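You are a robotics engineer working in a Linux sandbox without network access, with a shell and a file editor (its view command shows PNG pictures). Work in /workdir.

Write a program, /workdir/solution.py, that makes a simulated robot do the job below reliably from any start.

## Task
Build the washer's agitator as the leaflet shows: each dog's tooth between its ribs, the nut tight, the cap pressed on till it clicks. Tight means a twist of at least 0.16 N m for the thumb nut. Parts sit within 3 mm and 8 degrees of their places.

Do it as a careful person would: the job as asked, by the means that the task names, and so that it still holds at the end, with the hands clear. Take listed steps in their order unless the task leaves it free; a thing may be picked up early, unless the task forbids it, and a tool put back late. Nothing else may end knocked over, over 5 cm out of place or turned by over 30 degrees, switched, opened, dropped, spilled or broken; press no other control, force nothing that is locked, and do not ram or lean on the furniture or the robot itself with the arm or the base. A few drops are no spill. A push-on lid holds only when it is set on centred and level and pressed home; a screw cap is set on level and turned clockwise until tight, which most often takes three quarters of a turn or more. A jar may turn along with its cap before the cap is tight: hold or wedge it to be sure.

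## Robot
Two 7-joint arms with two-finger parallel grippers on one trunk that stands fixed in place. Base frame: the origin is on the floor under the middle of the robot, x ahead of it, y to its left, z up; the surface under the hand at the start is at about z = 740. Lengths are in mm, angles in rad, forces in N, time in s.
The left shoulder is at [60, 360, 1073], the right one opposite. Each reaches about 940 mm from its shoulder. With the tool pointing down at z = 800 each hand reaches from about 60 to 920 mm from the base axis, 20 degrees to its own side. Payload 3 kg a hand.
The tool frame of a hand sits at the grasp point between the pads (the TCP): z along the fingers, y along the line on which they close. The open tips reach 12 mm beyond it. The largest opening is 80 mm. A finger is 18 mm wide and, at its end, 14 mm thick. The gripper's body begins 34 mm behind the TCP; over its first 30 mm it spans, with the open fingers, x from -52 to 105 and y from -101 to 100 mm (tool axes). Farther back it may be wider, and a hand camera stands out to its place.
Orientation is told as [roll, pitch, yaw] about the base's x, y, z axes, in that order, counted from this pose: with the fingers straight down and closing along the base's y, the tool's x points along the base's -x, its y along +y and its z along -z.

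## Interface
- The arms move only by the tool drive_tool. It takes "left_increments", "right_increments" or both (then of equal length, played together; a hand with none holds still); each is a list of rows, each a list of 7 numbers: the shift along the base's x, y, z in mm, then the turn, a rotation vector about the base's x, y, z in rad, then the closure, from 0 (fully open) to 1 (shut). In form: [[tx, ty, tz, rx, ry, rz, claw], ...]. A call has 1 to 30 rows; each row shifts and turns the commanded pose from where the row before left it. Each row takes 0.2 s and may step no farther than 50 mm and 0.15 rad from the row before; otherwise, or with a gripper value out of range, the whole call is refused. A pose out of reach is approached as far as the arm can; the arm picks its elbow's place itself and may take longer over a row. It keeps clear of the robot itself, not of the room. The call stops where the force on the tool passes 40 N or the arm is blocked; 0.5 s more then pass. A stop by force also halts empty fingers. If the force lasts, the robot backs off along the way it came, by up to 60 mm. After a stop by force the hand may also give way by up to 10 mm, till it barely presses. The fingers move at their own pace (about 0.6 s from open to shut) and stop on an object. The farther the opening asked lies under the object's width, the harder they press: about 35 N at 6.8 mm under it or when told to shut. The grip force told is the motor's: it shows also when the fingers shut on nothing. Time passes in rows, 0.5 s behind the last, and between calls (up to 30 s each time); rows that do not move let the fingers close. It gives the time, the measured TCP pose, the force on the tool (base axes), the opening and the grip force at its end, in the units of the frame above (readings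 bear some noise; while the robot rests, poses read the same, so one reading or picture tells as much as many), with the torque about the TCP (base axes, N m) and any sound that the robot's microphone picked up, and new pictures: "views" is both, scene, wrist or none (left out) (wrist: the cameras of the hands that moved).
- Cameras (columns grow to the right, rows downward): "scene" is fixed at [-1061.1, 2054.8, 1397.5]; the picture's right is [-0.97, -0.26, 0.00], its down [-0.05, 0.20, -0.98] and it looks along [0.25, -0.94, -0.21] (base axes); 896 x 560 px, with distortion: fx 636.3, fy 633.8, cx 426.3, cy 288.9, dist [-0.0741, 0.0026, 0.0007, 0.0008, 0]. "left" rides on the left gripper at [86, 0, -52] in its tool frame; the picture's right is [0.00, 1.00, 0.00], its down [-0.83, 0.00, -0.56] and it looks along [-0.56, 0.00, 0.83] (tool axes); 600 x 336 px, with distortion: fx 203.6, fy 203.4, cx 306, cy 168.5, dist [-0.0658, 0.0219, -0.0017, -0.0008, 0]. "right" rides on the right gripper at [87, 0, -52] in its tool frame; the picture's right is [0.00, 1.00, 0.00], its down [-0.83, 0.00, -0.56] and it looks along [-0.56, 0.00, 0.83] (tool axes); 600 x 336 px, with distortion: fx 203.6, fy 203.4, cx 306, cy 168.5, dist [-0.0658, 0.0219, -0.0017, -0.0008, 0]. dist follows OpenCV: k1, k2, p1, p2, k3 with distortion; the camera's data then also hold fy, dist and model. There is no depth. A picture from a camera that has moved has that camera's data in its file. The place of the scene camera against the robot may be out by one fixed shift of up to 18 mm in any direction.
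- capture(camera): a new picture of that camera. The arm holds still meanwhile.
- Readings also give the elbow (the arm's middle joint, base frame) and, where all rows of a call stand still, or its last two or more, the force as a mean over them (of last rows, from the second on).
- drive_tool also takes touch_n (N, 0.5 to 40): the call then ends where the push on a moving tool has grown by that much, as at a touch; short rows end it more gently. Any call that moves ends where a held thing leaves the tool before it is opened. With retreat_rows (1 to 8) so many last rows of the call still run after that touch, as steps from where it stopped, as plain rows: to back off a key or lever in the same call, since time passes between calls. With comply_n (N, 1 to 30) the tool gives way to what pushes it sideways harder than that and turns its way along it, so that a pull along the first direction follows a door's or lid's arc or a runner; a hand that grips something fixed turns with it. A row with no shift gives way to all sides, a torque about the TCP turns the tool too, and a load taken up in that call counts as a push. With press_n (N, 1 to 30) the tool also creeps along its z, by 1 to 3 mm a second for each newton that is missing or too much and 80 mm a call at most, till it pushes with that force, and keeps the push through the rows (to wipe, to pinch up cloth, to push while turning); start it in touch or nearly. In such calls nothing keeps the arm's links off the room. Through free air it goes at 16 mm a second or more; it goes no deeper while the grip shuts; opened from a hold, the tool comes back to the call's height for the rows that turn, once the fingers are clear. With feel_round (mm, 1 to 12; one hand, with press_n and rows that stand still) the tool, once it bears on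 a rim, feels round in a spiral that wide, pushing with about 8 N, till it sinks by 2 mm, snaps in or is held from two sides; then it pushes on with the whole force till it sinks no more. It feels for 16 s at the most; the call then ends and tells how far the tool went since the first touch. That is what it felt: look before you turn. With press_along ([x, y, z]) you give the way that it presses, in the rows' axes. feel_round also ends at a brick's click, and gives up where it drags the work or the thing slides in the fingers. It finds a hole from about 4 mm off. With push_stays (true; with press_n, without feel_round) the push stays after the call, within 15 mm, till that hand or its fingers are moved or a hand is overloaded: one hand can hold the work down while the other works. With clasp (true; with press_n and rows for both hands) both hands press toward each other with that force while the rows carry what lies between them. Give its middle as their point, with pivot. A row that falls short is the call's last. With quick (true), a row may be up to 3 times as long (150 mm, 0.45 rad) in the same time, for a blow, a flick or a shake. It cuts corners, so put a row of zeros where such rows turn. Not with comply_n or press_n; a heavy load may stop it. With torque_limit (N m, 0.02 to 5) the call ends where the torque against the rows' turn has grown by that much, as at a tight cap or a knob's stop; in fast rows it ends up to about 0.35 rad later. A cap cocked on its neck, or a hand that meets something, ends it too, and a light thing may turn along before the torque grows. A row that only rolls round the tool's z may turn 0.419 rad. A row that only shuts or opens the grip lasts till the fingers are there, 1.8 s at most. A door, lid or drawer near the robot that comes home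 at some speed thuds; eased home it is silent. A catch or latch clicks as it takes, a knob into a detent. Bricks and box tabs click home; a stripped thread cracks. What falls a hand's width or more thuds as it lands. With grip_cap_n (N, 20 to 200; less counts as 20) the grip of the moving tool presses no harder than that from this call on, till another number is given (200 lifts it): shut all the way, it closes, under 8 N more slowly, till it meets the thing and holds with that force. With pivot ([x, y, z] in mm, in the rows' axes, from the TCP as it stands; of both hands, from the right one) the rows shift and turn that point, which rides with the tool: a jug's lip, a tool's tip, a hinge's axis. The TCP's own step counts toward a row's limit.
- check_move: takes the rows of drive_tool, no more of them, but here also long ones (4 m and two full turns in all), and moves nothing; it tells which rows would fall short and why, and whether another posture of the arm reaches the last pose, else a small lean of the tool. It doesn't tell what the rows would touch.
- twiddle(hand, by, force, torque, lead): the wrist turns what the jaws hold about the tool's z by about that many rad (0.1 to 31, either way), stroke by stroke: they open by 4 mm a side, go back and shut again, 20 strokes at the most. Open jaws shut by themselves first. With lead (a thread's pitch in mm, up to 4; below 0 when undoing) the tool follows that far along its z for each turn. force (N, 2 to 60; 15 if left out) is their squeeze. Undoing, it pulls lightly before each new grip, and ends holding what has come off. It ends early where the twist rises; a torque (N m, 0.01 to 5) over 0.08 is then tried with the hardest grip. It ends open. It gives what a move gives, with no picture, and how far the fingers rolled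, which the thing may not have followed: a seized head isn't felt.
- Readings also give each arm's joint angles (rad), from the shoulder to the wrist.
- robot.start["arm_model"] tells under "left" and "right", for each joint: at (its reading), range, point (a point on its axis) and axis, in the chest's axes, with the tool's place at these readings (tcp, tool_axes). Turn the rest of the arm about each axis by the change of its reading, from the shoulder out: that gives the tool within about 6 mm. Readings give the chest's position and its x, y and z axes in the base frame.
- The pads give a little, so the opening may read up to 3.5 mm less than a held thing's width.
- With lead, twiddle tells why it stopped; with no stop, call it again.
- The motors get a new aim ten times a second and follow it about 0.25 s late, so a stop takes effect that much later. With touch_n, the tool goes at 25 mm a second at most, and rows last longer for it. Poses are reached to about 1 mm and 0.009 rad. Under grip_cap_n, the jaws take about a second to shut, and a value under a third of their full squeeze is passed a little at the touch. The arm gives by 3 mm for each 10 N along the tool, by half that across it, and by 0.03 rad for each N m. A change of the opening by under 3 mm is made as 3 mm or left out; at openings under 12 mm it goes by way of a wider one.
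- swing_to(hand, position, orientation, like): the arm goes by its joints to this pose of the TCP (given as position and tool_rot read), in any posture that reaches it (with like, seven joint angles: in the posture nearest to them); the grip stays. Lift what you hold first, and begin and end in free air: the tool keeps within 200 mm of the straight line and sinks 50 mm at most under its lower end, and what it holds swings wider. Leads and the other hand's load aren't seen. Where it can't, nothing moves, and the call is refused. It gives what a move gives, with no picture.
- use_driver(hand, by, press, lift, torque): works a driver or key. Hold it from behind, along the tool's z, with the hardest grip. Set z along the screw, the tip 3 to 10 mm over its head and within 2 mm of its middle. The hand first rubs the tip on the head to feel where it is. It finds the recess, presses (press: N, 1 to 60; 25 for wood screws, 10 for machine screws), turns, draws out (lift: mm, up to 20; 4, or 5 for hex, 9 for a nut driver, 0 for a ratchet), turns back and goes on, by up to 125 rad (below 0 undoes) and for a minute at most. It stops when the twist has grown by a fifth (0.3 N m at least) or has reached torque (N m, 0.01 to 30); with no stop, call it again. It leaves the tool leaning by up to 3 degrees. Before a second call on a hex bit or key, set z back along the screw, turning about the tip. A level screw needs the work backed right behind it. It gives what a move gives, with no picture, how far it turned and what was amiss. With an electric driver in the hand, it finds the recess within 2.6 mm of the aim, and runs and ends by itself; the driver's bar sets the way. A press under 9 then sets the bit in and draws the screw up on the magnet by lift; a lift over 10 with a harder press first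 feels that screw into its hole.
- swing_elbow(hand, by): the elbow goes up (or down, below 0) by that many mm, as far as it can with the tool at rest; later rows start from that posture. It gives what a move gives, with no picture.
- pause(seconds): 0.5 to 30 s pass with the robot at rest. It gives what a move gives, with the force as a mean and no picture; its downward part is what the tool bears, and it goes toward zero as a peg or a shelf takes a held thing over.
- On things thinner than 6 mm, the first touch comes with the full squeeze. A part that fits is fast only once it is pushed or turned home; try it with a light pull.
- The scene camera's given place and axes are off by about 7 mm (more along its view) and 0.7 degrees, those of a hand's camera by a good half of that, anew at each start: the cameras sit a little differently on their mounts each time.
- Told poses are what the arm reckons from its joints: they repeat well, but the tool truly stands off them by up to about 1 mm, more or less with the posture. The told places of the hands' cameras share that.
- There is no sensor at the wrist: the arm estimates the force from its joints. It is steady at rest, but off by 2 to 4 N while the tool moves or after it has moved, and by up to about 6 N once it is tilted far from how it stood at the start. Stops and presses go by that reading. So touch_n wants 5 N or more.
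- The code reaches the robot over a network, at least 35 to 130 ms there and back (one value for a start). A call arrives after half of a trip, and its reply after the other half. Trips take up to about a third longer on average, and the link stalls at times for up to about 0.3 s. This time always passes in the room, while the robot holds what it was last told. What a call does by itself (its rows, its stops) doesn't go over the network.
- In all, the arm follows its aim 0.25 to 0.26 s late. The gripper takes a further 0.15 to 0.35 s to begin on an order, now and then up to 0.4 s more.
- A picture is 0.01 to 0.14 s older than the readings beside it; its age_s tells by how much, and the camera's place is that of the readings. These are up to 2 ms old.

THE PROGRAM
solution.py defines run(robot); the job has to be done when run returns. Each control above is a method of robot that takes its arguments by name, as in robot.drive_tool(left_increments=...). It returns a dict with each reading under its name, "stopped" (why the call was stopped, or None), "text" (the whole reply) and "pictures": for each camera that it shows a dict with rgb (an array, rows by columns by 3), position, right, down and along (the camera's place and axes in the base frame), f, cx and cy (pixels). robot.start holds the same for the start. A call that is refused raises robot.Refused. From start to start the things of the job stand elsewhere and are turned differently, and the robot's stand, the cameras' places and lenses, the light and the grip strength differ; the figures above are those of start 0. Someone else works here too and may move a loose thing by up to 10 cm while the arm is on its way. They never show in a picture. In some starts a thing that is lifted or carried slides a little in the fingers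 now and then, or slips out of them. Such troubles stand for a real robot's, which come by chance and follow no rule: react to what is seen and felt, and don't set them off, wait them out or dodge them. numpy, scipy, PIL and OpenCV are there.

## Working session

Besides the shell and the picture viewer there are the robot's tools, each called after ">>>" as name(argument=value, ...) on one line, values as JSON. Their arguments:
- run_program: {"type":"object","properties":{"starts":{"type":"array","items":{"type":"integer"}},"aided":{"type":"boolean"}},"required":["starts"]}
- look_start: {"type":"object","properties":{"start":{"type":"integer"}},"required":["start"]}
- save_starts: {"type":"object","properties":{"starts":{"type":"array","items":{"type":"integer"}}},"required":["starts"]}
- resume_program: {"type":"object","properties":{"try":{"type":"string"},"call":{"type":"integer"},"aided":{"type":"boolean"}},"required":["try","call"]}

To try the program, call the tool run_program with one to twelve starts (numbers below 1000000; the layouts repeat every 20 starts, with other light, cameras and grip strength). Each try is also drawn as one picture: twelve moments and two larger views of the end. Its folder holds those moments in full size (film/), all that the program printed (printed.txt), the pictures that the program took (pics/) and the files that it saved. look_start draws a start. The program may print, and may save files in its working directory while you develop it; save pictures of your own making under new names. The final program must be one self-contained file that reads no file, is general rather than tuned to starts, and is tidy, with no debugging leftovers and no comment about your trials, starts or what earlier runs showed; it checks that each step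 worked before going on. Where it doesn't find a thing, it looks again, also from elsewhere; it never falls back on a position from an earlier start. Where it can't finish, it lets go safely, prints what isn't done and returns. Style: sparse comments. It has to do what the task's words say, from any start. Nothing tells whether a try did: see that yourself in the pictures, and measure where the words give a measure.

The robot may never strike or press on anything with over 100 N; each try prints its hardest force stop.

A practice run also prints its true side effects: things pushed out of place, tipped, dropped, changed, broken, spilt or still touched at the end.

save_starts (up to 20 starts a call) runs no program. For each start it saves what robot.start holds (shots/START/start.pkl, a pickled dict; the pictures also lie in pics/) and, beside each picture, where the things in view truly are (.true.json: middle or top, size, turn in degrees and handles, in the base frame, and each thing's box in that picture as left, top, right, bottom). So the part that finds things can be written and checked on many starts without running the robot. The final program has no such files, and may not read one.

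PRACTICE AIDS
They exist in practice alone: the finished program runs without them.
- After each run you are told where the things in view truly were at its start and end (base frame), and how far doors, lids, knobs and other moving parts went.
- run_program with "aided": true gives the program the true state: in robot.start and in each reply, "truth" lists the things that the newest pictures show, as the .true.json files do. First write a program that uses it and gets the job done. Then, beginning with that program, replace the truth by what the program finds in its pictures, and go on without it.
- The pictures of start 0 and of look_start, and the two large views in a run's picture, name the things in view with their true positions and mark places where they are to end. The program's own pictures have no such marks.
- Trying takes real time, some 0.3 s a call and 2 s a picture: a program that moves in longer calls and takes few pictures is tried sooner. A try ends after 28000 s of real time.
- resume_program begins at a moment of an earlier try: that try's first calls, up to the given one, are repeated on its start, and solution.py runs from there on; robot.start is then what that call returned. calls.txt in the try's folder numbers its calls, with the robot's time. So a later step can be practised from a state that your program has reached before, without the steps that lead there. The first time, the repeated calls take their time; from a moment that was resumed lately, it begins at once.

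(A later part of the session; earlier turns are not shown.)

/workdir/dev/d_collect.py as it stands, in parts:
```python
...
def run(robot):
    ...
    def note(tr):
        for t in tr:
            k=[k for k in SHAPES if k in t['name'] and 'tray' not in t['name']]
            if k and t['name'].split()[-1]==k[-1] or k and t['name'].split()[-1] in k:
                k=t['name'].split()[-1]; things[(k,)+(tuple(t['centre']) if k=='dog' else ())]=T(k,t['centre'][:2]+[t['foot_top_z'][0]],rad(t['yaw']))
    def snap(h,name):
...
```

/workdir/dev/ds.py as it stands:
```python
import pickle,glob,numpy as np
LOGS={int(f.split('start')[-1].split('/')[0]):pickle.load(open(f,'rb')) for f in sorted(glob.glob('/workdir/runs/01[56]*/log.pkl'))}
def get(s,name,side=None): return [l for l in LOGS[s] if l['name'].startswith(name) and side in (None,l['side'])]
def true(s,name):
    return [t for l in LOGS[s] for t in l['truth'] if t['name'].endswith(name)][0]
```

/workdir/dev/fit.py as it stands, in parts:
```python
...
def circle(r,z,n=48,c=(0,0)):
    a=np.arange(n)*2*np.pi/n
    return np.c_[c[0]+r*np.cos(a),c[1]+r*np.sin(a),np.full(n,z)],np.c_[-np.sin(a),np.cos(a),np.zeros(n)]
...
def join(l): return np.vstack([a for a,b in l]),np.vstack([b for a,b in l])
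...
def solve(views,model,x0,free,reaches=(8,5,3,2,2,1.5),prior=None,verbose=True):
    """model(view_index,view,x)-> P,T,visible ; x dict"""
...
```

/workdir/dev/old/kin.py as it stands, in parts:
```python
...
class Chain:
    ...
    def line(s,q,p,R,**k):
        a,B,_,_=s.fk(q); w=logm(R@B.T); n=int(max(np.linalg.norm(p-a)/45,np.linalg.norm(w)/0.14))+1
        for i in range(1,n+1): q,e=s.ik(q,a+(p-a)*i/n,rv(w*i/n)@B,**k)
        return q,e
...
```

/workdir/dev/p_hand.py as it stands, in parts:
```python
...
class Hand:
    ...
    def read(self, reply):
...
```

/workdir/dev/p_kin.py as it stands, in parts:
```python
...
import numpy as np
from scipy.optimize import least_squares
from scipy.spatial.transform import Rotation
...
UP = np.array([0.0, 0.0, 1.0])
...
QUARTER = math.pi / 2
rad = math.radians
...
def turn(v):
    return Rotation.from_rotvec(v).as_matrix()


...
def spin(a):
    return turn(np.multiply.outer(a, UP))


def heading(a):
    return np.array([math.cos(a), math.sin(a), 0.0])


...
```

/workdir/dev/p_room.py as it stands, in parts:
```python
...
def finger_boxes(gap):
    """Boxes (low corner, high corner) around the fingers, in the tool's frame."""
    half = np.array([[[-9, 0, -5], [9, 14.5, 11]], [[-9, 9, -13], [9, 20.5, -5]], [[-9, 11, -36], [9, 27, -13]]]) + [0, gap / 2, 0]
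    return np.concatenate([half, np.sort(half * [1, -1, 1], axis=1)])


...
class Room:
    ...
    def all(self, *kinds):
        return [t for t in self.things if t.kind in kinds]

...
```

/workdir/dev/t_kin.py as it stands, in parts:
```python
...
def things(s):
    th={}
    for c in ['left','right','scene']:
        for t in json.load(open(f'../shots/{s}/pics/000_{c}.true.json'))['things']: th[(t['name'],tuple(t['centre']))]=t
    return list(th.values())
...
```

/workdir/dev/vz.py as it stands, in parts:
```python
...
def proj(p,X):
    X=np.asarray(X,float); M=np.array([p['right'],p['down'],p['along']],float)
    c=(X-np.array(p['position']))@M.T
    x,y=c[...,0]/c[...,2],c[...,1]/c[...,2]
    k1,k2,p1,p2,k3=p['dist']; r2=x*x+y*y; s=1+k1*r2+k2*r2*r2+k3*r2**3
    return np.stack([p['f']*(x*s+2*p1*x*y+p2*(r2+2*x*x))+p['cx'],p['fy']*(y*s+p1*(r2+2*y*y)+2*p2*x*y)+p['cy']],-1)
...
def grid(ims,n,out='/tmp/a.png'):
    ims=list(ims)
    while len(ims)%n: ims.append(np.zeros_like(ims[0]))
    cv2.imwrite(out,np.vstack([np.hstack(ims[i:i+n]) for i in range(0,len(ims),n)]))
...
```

View /tmp/a.png

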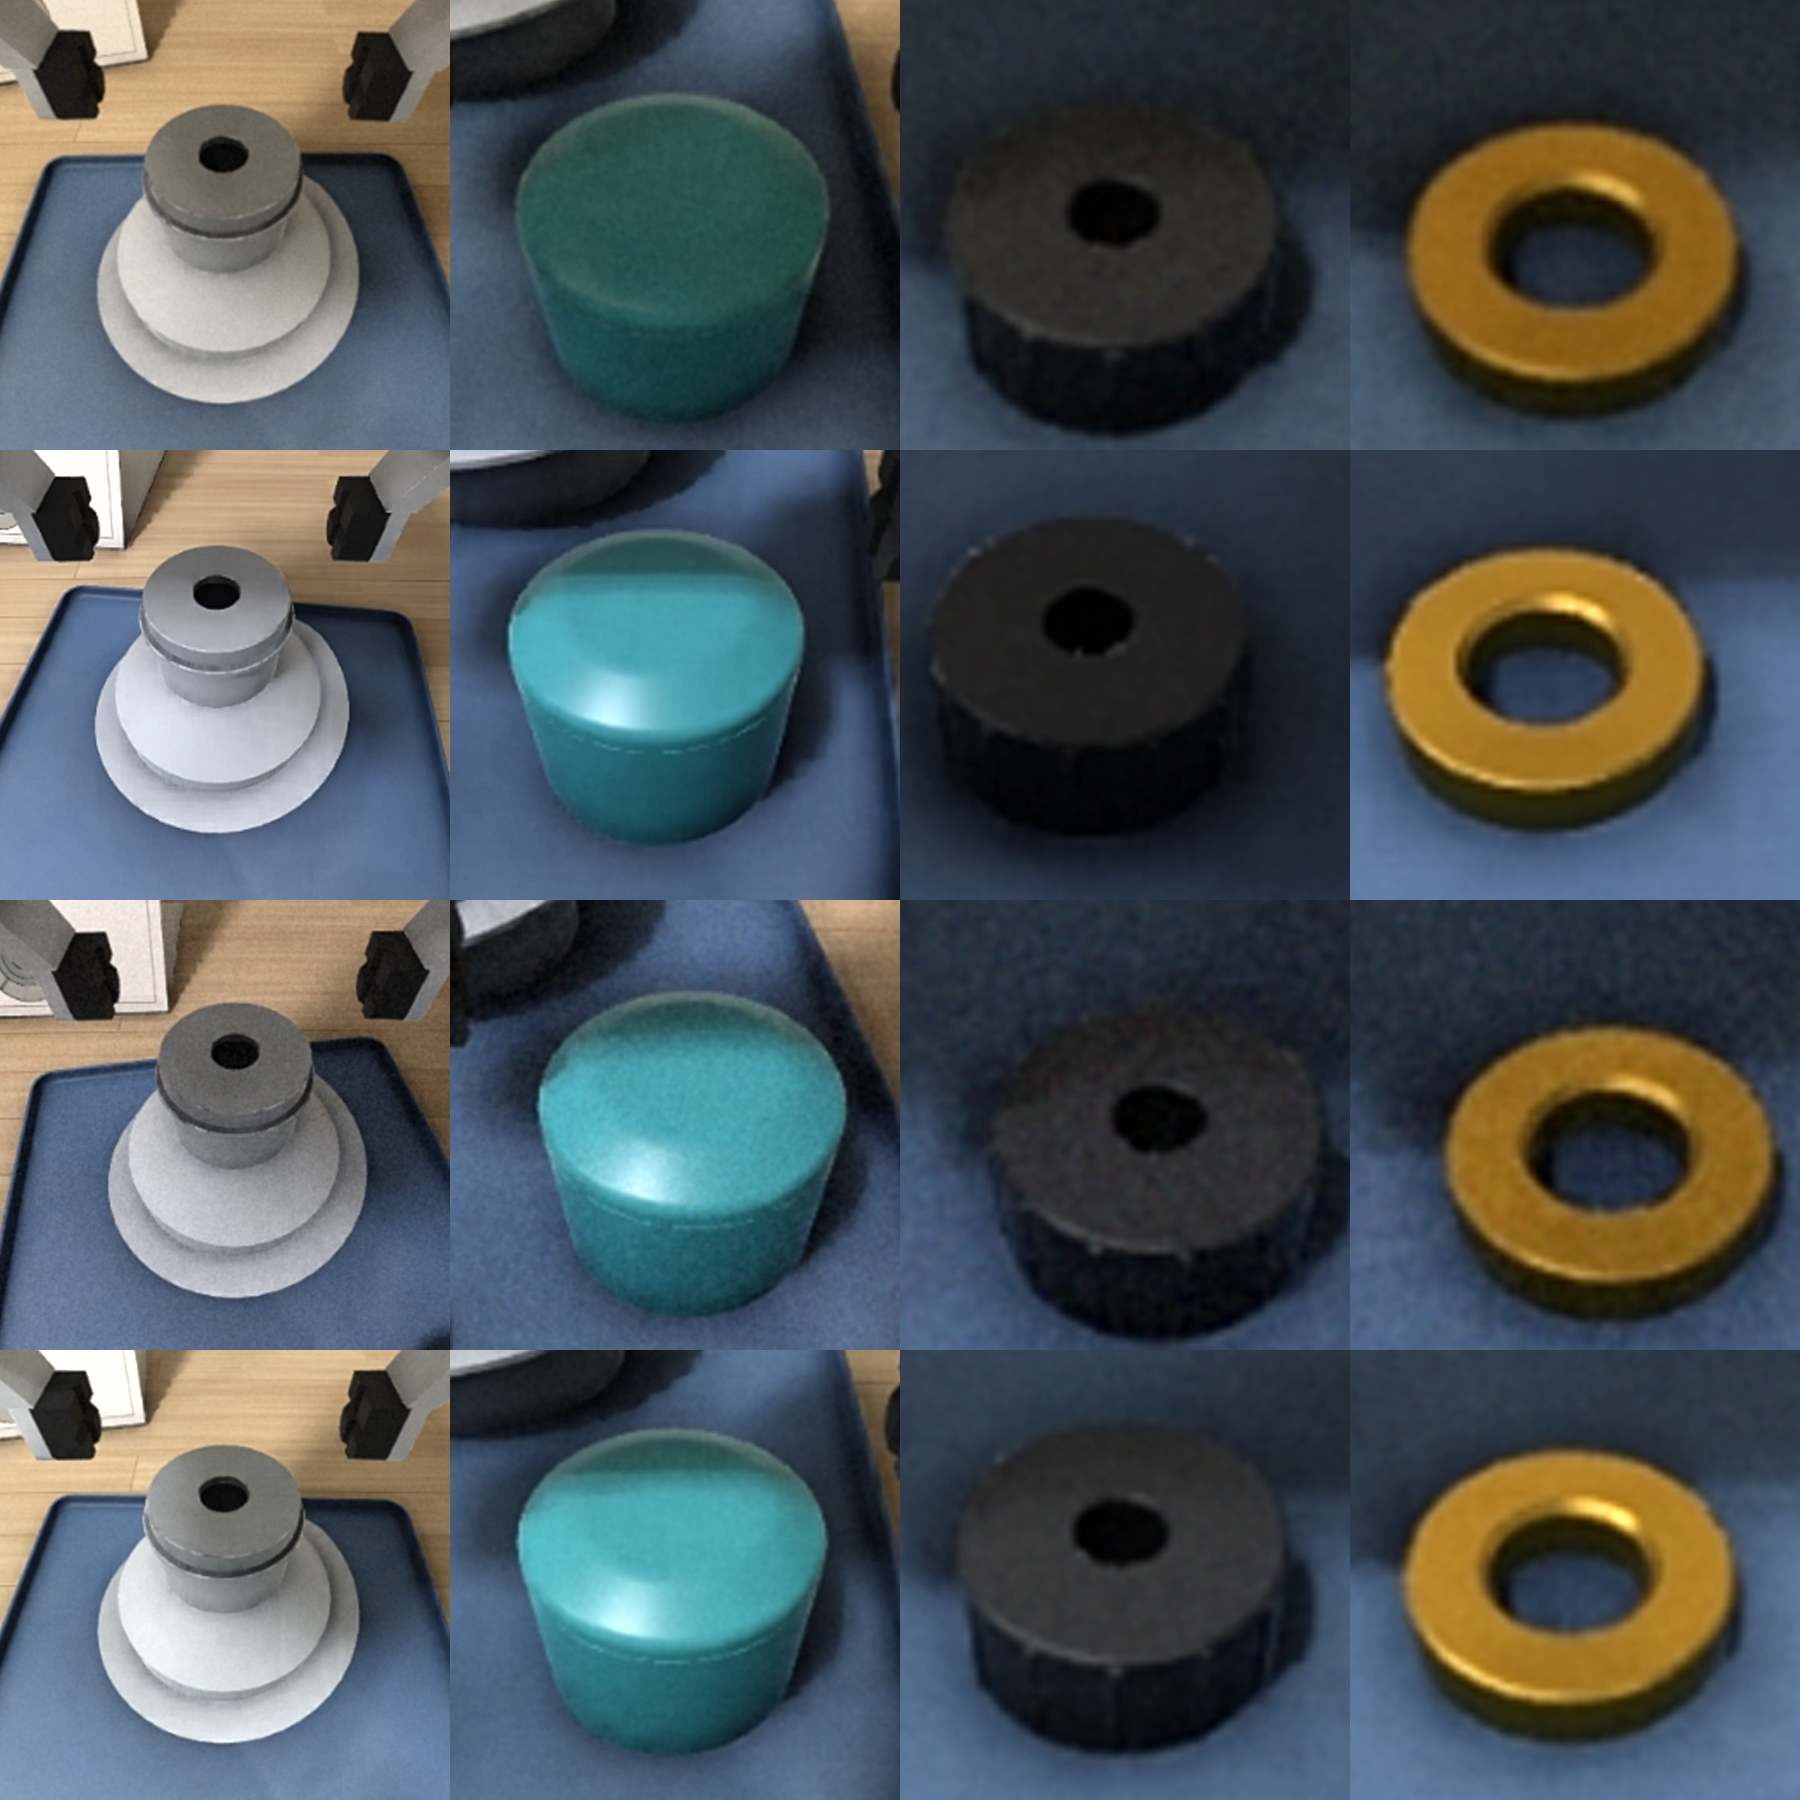

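```bash
cd /workdir/dev; cat > p_shape.py <<'EOF'


# ---------------------------------------------------------------- shapes

def lathe(*profile, at=(0.0, 0.0)):
    """Corners of a round solid with a convex profile of (radius, height) pairs."""
    sides = 4 * math.ceil(2 * math.sqrt(max(r for r, _ in profile)))
    a = np.arange(sides) * 2 * math.pi / sides
    return np.vstack([np.c_[at[0] + r * np.cos(a), at[1] + r * np.sin(a), np.full(sides, z)] for r, z in profile])


def rod(radius, foot, top, at=(0.0, 0.0)):
    return lathe((radius, foot), (radius, top), at=at)


def box(low, high):
    return np.array(list(itertools.product(*zip(low, high))), float)


def plate(profile, half):
    """Corners of a plate that stands along x, with a profile of (x, z) pairs."""
    return np.array([(x, y, z) for x, z in profile for y in (-half, half)], float)


def fourfold(*solids):
    """Copies of the solids on the four diagonals."""
    return [solid @ spin((k + 0.5) * QUARTER).T for k in range(4) for solid in solids]


class Shape:
    """A union of convex solids, each given by its corners, and the mouths of the holes in their tops."""

    def __init__(self, solids, mouths=(), period=0.0):
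        self.period = period
        self.corners = np.vstack(solids)
        self.low, self.high = self.corners.min(0), self.corners.max(0)
        self.planes, edges = [], []
        for corners in solids:
            hull = ConvexHull(corners)
            self.planes.append(np.unique(hull.equations.round(5), axis=0))
            for i, k in np.argwhere(hull.neighbors > np.arange(len(hull.neighbors))[:, None]):
                faces = hull.equations[[i, hull.neighbors[i, k]], :3]
                if faces[0] @ faces[1] < 0.99999:
                    edges.append([*corners[np.delete(hull.simplices[i], k)], *faces])
        for mouth in mouths:
            edges += [[a, b, UP, UP] for a, b in zip(mouth, np.roll(mouth, 1, axis=0))]
        a, b, one, other = np.array(edges).transpose(1, 0, 2)
        count = np.ceil(np.linalg.norm(b - a, axis=1) / (1.5 + np.linalg.norm(self.high - self.low) / 60)).astype(int)
        of = np.repeat(np.arange(len(count)), count)
        self.spans = ((b - a) / count[:, None])[of]
        self.points = a[of] + self.spans * np.concatenate([np.arange(n) + 0.5 for n in count])[:, None]
        self.faces = np.stack([one, other])[:, of]
        bend = (one * other).sum(1)[of]
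        self.sharp = (bend < 0.7) | (bend == 1)

    def distance(self, points):
        outside = np.linalg.norm(points - np.clip(points, self.low, self.high), axis=-1)
        near = outside < 100
        if near.any():
            close = np.c_[points[near], np.ones(near.sum())]
            outside[near] = np.min([(close @ planes.T).max(1) for planes in self.planes], axis=0)
        return outside

    def hides(self, points, eye, margin=-0.2):
        """Which of the points lie behind or in the solids, as seen from the eye."""
        hidden = np.zeros(len(points), bool)
        for planes in self.planes:
            here = points @ planes[:, :3].T + planes[:, 3] - margin
            slope = planes[:, :3] @ eye + planes[:, 3] - margin - here + 1e-9
            cross = -here / slope
            hidden |= np.where(slope < 0, cross, 0).max(1).clip(0) < np.where(slope > 0, cross, 1).min(1).clip(None, 1)
        return hidden

    def outline(self, eye):
        """Points of the edges that show from the eye, and the piece of edge that each stands for."""
        front = ((eye - self.points) * self.faces).sum(2) > 0
        shown = np.flatnonzero((front[0] != front[1]) | (front[0] & self.sharp))
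        shown = shown[~self.hides(self.points[shown], eye)]
        return self.points[shown], self.spans[shown]
EOF
cat > p_shot.py <<'EOF'


# ---------------------------------------------------------------- seeing

class Thing:
    """A shape at a pose; its origin is the middle of its underside."""

    def __init__(self, kind, p, R):
        self.kind, self.shape, self.p, self.R = kind, SHAPES[kind], np.array(p, float), R

    @property
    def yaw(self):
        return math.atan2(self.R[1, 0], self.R[0, 0])

    def local(self, points):
        return (points - self.p) @ self.R


class Camera:
    """How a hand's camera truly sits on its mount: a shift and a turn in its own axes."""

    def __init__(self):
        self.mount = np.zeros(6)


class Shot:
    """A picture from a hand's camera."""

    def __init__(self, picture, camera, tool, gap):
        self.picture, self.camera, self.tool, self.gap = picture, camera, tool, gap
        self.told = np.array(picture["position"]), Rotation.from_matrix(np.c_[picture["right"], picture["down"], picture["along"]]).as_matrix()
        self.rgb = cv2.GaussianBlur(picture["rgb"].astype(np.float32), (0, 0), 0.6)
        self.bands = self.rgb @ np.array([[LUMA, 0.7, -0.4], [LUMA, -0.7, -0.4], [LUMA, 0.0, 0.8]], np.float32)
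        self.fingers = Shape([box(*corners) for corners in finger_boxes(gap)])
        self.extra = np.zeros(6)

    @property
    def pose(self):
        p, R = self.told
        e = self.camera.mount + self.extra
        return p + R @ e[:3], R @ turn(e[3:])

    def project(self, points):
        p, R = self.pose
        local = (points - p) @ R
        x, y = np.moveaxis(np.clip(local[..., :2] / np.maximum(local[..., 2:], 1), -2.2, 2.2), -1, 0)
        k1, k2, p1, p2, k3 = self.picture["dist"]
        r2 = x * x + y * y
        scale = 1 + r2 * (k1 + r2 * (k2 + r2 * k3))
        return np.stack([self.picture["f"] * (x * scale + 2 * p1 * x * y + p2 * (r2 + 2 * x * x)) + self.picture["cx"],
                         self.picture["fy"] * (y * scale + 2 * p2 * x * y + p1 * (r2 + 2 * y * y)) + self.picture["cy"]], -1)

    def sees(self, points, others=()):
        """Which of the points are in the picture and hidden neither by the fingers nor by the other things."""
        eye, (p, R) = self.pose[0], self.tool
        pixels = self.project(points)
        seen = ((pixels > 3) & (pixels < np.array(self.rgb.shape[1::-1]) - 4)).all(1)
        seen &= ~self.fingers.hides((points - p) @ R, (eye - p) @ R, 1.0)
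        for other in others:
            seen[seen] = ~other.shape.hides(other.local(points[seen]), other.local(eye))
        return seen

    def outline(self, thing, others=()):
        """The points of a thing's edges that show, their normals in the picture and their lengths in pixels."""
        points, spans = thing.shape.outline(thing.local(self.pose[0]))
        points, spans = points @ thing.R.T + thing.p, spans @ thing.R.T
        seen = self.sees(points, [other for other in others if other is not thing])
        along = self.project(points[seen] + spans[seen] / 2) - self.project(points[seen] - spans[seen] / 2)
        lengths = np.linalg.norm(along, axis=1) + 1e-9
        return points[seen], along[:, ::-1] * [-1, 1] / lengths[:, None], lengths

    def edges(self, points, normals, reach):
        """How many pixels along each normal the clearest edge lies, and how clear it is (0 to 1)."""
        steps = np.arange(-reach - 1, reach + 1.1, 0.5)
        lines = self.project(points)[:, None] + normals[:, None] * steps[:, None]
        profile = np.mean([sample(self.bands, lines + k * normals[:, None, ::-1] * [-1, 1]) for k in (-1, 0, 1)], axis=0)
        slope = np.linalg.norm(profile[:, 2:] - profile[:, :-2], axis=2) / np.sqrt(profile[..., :1].mean(1) / (3 * LUMA) + 10)
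        left, middle, right = slope[:, :-2], slope[:, 1:-1], slope[:, 2:]
        merit = np.where((middle >= left) & (middle >= right), middle * np.exp(-(steps[2:-2] / reach) ** 2), 0)
        best = np.arange(len(points)), merit.argmax(1)
        offsets = steps[2:-2][best[1]] + 0.25 * ((left - right) / np.minimum(left - 2 * middle + right, -1e-6))[best].clip(-1, 1)
        return offsets, np.where(merit[best] > 0, np.clip((middle[best] - 0.15) / 0.5, 0, 1), 0)


LUMA = 0.3


def sample(image, pixels, how=cv2.INTER_CUBIC):
    return cv2.remap(image, pixels.astype(np.float32), None, how, borderMode=cv2.BORDER_REPLICATE)


def fit(shots, things, leeway, reaches, others=(), calibrate=False):
    """Moves the things, within their leeway in their own axes, till their edges lie on those in the shots."""
    camera = shots[0].camera
    spread = np.concatenate([np.resize(leeway, 6 * len(things)), MOUNT_LEEWAY if calibrate else np.zeros(6)]) + 1e-6
    total = np.r_[np.zeros(6 * len(things)), camera.mount * calibrate]
    for reach in reaches:
        slopes, offsets, weights = [], [], []
        for shot, (k, thing) in itertools.product(shots, enumerate(things)):
            points, normals, lengths = shot.outline(thing, [*things, *others])
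            if not len(points):
                continue
            offset, clarity = shot.edges(points, normals, reach)
            pull = np.einsum("nij,nj->ni", shot.project(points[:, None] + 0.01 * np.eye(3)) - shot.project(points)[:, None], normals) / 0.01
            eye, R = shot.pose
            slope = np.zeros((len(points), len(total)))
            slope[:, 6 * k:6 * k + 6] = np.c_[pull @ thing.R, np.cross(points - thing.p, pull) @ thing.R]
            slope[:, -6:] = -np.c_[pull @ R, np.cross(points - eye, pull) @ R]
            slopes.append(slope), offsets.append(offset), weights.append(clarity * lengths)
        if not slopes:
            return
        J, offsets, weights = np.vstack(slopes) * spread, np.concatenate(offsets), np.concatenate(weights)
        step, scale = np.zeros(len(total)), max(0.35, reach / 5)
        for wider in (4, 2, 1, 1, 1):
            w = weights / (1 + ((offsets - J @ step) / (scale * wider)) ** 2) ** 2 / (2 * scale) ** 2
            step = np.linalg.solve(J.T @ (J * w[:, None]) + np.eye(len(total)), J.T @ (w * offsets) - total / spread)
        total += step * spread
        for thing, move in zip(things, (step * spread).reshape(-1, 6)):
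            thing.p, thing.R = thing.p + thing.R @ move[:3], thing.R @ turn(move[3:])
        if calibrate:
            camera.mount = total[-6:].copy()


MOUNT_LEEWAY = np.array([4, 4, 4, 0.01, 0.01, 0.01])
EOF
sed -i 's/^from scipy.optimize import least_squares/from scipy.spatial import ConvexHull/' p_kin.py
cat > p_dims.py <<'EOF'


SHAPES = {
    "base": Shape([lathe((100, 0), (100, 3), (48, 12)), rod(48, 0, 75), rod(44, 75, 78.5), box((-8, -8, 78), (8, 8, 100)), rod(7.5, 100, 188), rod(4, 188, 203),
                   *fourfold(plate([(40, 4), (95, 4), (95, 12), (58, 60), (40, 60)], 3))], period=QUARTER),
    "ring": Shape([rod(24, 0, 9)], [lathe((11.5, 9))]),
    "cam": Shape([rod(41, 0, 6), rod(15, 6, 18), *fourfold(rod(3, 6, 18, (30, 0)))], [box((-8.25, -8.25, 18), (8.25, 8.25, 18))[[0, 2, 6, 4]]], QUARTER),
    "dog": Shape([np.vstack([rod(6.5, 0, 18), plate([(18.5, 0), (18.5, 18)], 2.6)])], [lathe((3.25, 18))], 2 * math.pi),
    "auger": Shape([rod(25, 90, 105), rod(22, 50, 90), lathe((52, 0), (52, 40), (22, 60)), rod(64, 20, 22)], [lathe((7.75, 105))]),
    "bearing": Shape([rod(16, 0, 8)], [lathe((8, 8))]),
    "nut": Shape([rod(15, 0, 15)], [lathe((4.2, 15))]),
    "cap": Shape([lathe((28.5, 0), (28.5, 38), (26, 42), (15, 45), (0, 46))]),
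}
EOF
cat > dv.py <<'EOF'
import sys,os
_d='/workdir/dev/'
exec(''.join(open(_d+f).read() for f in ('p_kin.py','p_shape.py','p_dims.py','p_shot.py')))
exec(open(_d+'p_room.py').read())
import pickle
from ds import *
import vz
from vz import grid
np.set_printoptions(precision=3,suppress=True,linewidth=170)
def shot(l,cam): return Shot(l,cam,(l['tcp'],l['R']),l['gap'])
def tthing(t):
    k=t['name'].split()[-1]; yaw=rad(t['yaw']); p=np.array(t['centre'][:2]+[t['foot_top_z'][0]],float)
    if k=='dog': yaw+=QUARTER; p-=6*heading(yaw)
    return Thing(k,p,spin(yaw))
def overlay(sh,things,size=600,half=None,gain=1.2,others=(),dots=True,reach=None):
    o=[sh.outline(t,[*things,*others]) for t in things]
    P=np.vstack([a[0] for a in o]); N=np.vstack([a[1] for a in o])
    uv=sh.project(P) if len(P) else np.array([[0,0],[600,336.]])
    c=(uv.max(0)+uv.min(0))/2; half=half or (uv.max(0)-uv.min(0)).max()/2+6; s=size/2/half
    im=cv2.warpAffine(sh.picture['rgb'][...,::-1],np.array([[s,0,size/2-s*c[0]],[0,s,size/2-s*c[1]]]),(size,size),flags=cv2.INTER_CUBIC)
    im=np.clip(im*gain,0,255).astype(np.uint8)
    if dots:
        for a in (uv-c)*s+size/2: cv2.circle(im,(int(a[0]*16),int(a[1]*16)),16,(0,255,0),-1,cv2.LINE_AA,4)
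    if reach and len(P):
        off,cl=sh.edges(P,N,reach)
        for a,w in zip((uv+N*off[:,None]-c)*s+size/2,cl):
            if w>0.1: cv2.circle(im,(int(a[0]*16),int(a[1]*16)),16,(0,0,255),-1,cv2.LINE_AA,4)
    return cv2.rotate(im,cv2.ROTATE_180)
EOF
cat > t1.py <<'EOF'
from dv import *
import time
ims=[]
for s in LOGS:
  for side in ('left','right'):
    cam=Camera(); shots=[shot(l,cam) for l in get(s,'base',side)]
    b=tthing(true(s,'base')); p0=b.p.copy(); y0=b.yaw; t=time.time()
    fit(shots,[b],[20,20,1,0,0,0.2],(12,10,8,6,4,3,2,2,1.5),calibrate=True)
    print(s,side,cam.mount*[1,1,1,57.3,57.3,57.3],b.p-p0,round((b.yaw-y0)*57.3,2),round(time.time()-t,1))
    if s==0 and side=='left': ims=[overlay(sh,[b]) for sh in shots[:6]]
grid(ims,3)
EOF
python3 t1.py
```

```text
0 left [-3.527 -0.934 -1.186  0.201 -0.262  0.021] [0.298 0.985 0.707] -0.18 0.3
0 right [-0.705  5.778  1.255 -0.029 -0.18  -0.229] [ 0.006 -0.293  0.55 ] -0.06 0.3
16 left [-0.53   1.185 -1.652  0.215  0.183  0.006] [-0.015 -0.866  0.485] 0.34 0.3
16 right [-4.743  2.309 -8.662 -0.321  0.351  0.182] [-0.749 -1.268  0.683] 0.35 0.3
10 left [ 4.36  -1.839 -0.397 -0.326 -0.166  0.116] [ 0.307 -0.307  0.872] 0.71 0.3
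10 right [-3.775 -2.445 -1.476  0.13   0.214 -0.172] [-0.619 -0.779  0.277] 0.8 0.3
13 left [ 0.995  1.391 -1.363 -0.158 -0.196 -0.127] [-1.299 -0.58   0.149] -0.67 0.3
13 right [-2.4    1.56  -4.03   0.281 -0.103  0.079] [0.143 0.414 0.395] -1.08 0.4
3 left [-0.185 -1.632 11.961 -0.496  0.02   0.024] [-0.429  1.176  0.408] -0.58 0.3
3 right [3.754 5.206 0.435 0.16  0.254 0.092] [0.366 0.858 0.283] -0.3 0.3
6 left [-2.095 -4.903 -8.361 -0.4    0.468 -0.274] [-0.651  0.079  0.309] -0.86 0.3
6 right [-1.041  3.622  0.596  0.247  0.151 -0.169] [0.525 0.321 1.01 ] -0.45 0.2
8 left [  0.919   2.389 -10.535   0.012   0.122  -0.133] [0.478 1.068 0.255] 0.13 0.3
8 right [ 1.693  0.395 -0.894 -0.062  0.534  0.297] [ 0.739 -0.504  1.079] -0.05 0.3
```

View /tmp/a.png

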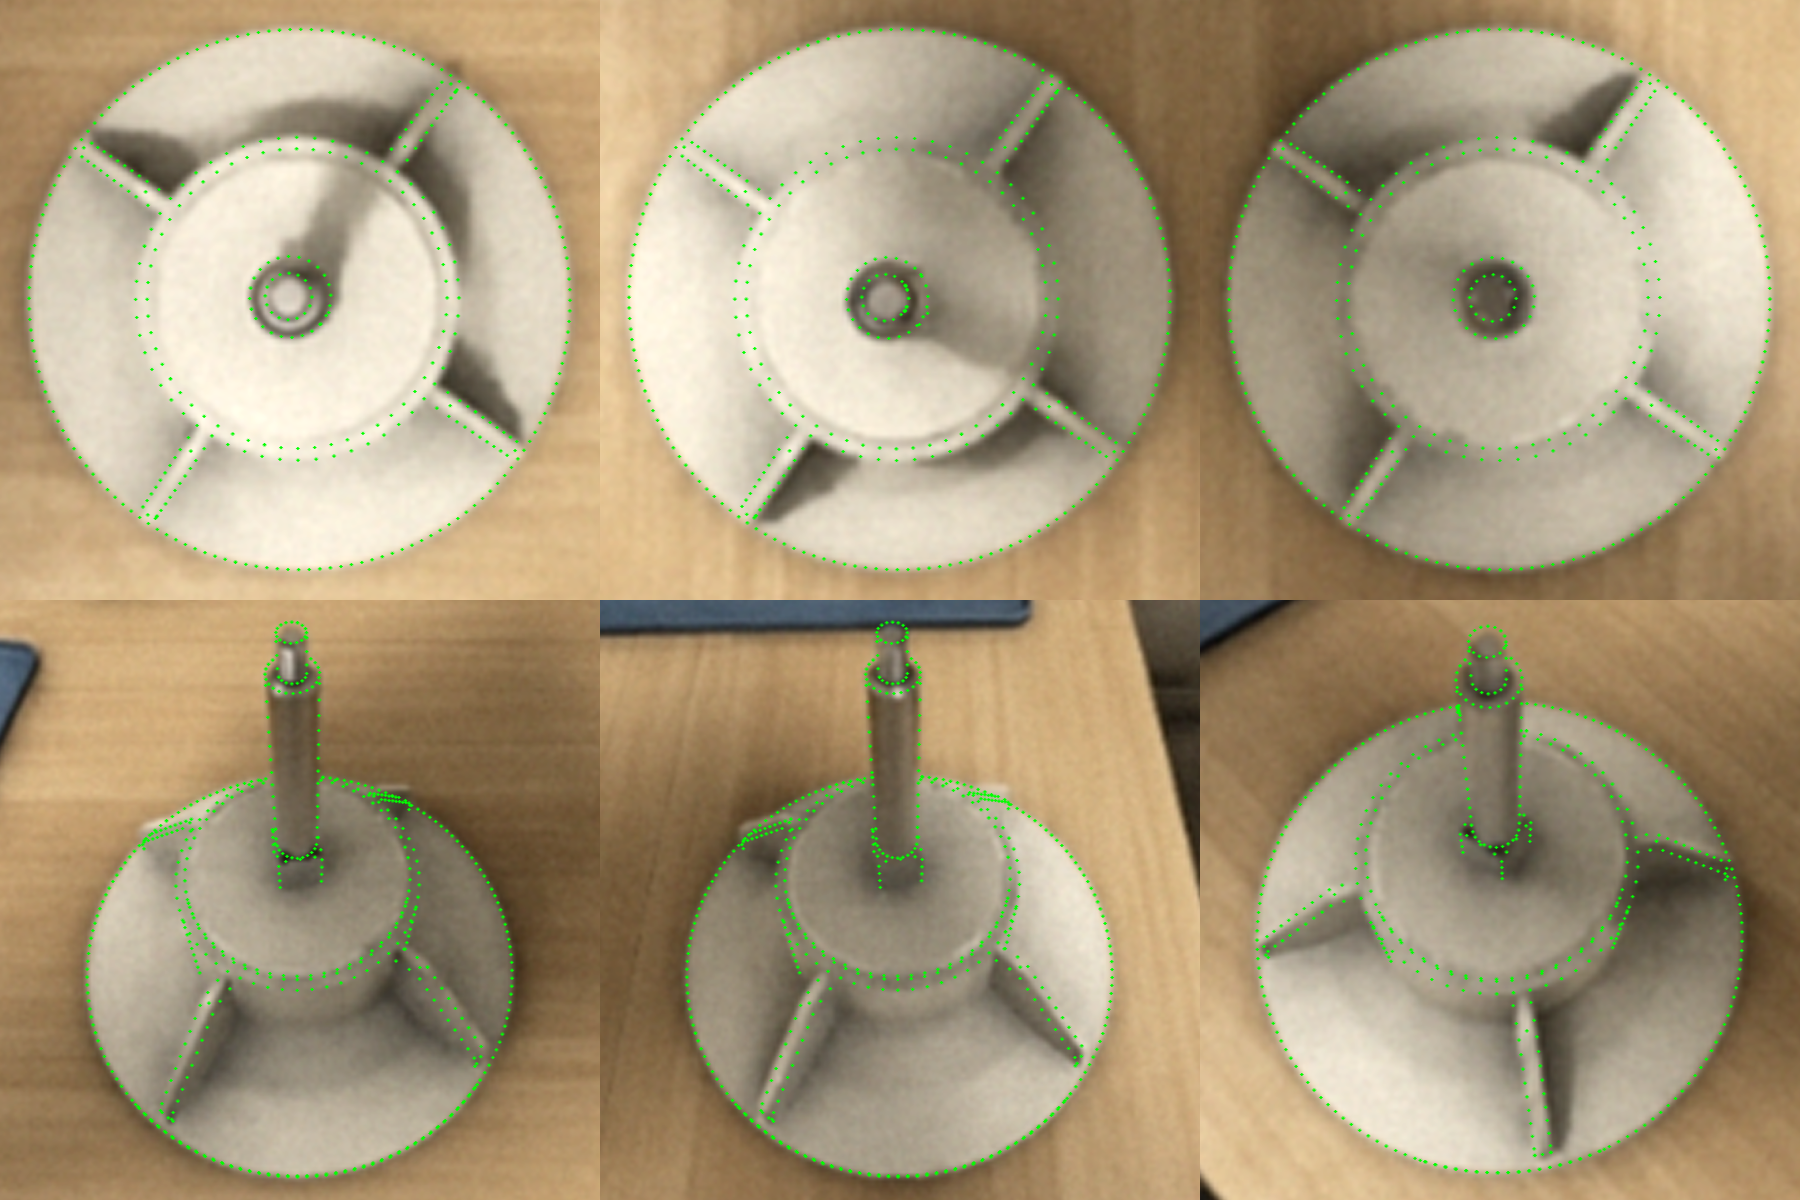

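```bash
cd /workdir/dev; cat >> dv.py <<'EOF'
def plane(sh,o,u,v,ur,vr,res=0.25,tick=10,gain=1.3):
    a=np.arange(ur[0],ur[1],res); b=np.arange(vr[1],vr[0],-res)
    X=np.array(o)+a[None,:,None]*np.array(u)+b[:,None,None]*np.array(v)
    im=sample(sh.picture['rgb'][...,::-1].copy(),sh.project(X))
    im=np.clip(im*gain,0,255).astype(np.uint8)
    if tick:
        ov=im.copy()
        for t in range(int(np.ceil(ur[0]/tick))*tick,int(ur[1]),tick):
            x=int((t-ur[0])/res); cv2.line(ov,(x,0),(x,im.shape[0]),(0,0,255) if t==0 else (0,255,0),1)
            for i in (im,ov): cv2.putText(i,str(t),(x+1,10),0,0.35,(255,0,0))
        for t in range(int(np.ceil(vr[0]/tick))*tick,int(vr[1]),tick):
            y=int((vr[1]-t)/res); cv2.line(ov,(0,y),(im.shape[1],y),(0,0,255) if t==0 else (0,255,0),1)
            for i in (im,ov): cv2.putText(i,str(t),(0,y-1),0,0.35,(255,0,0))
        im=cv2.addWeighted(im,0.75,ov,0.25,0)
    return im
def calib(s,side):
    cam=Camera(); shots=[shot(l,cam) for l in get(s,'base',side)]
    b=tthing(true(s,'base'))
    fit(shots,[b],[20,20,1,0,0,0.2],(12,10,8,6,4,3,2,2,1.5),calibrate=True)
    return cam,b
EOF
cat > t2.py <<'EOF'
from dv import *
c=[]
for s in LOGS:
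  for side in ('left','right'):
    cam,b=calib(s,side)
    for l in LOGS[s]:
        if l['side']!=side: continue
        sh=shot(l,cam); e=sh.pose[0]
        for k in range(4):
            u=heading(b.yaw+(k+.5)*QUARTER); n=np.cross(UP,u); X=b.p+u*75+UP*30; d=e-X
            pts=np.array([b.p+u*r+UP*z+n*np.sign(d@n)*5 for r,z in((60,30),(60,60),(100,10),(100,40))])
            if sh.sees(pts,[b]).all(): c.append((abs(d@n)/np.linalg.norm(d)**2,s,l['name'],sh,b.p+n*np.sign(d@n)*3,u))
c.sort(key=lambda a:-a[0])
print([a[:3] for a in c[:12]])
grid([plane(a[3],a[4],a[5],UP,(20,120),(-10,100),res=0.22) for a in c[:12]],4)
EOF
python3 t2.py
```

```text
[(np.float64(0.00275621987566159), 6, 'auger'), (np.float64(0.0019473833012971032), 3, 'tray'), (np.float64(0.0018638482459366924), 3, 'tray'), (np.float64(0.001860582481357574), 10, 'tray'), (np.float64(0.0018567447911250101), 16, 'tray'), (np.float64(0.0018362112847307333), 0, 'tray'), (np.float64(0.00181610808257691), 13, 'tray'), (np.float64(0.0017860653574104555), 13, 'tray'), (np.float64(0.0017743713044444896), 16, 'tray'), (np.float64(0.0017704743430082964), 6, 'tray'), (np.float64(0.001689087408864796), 3, 'tray'), (np.float64(0.0016509595371512146), 16, 'tray')]
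```

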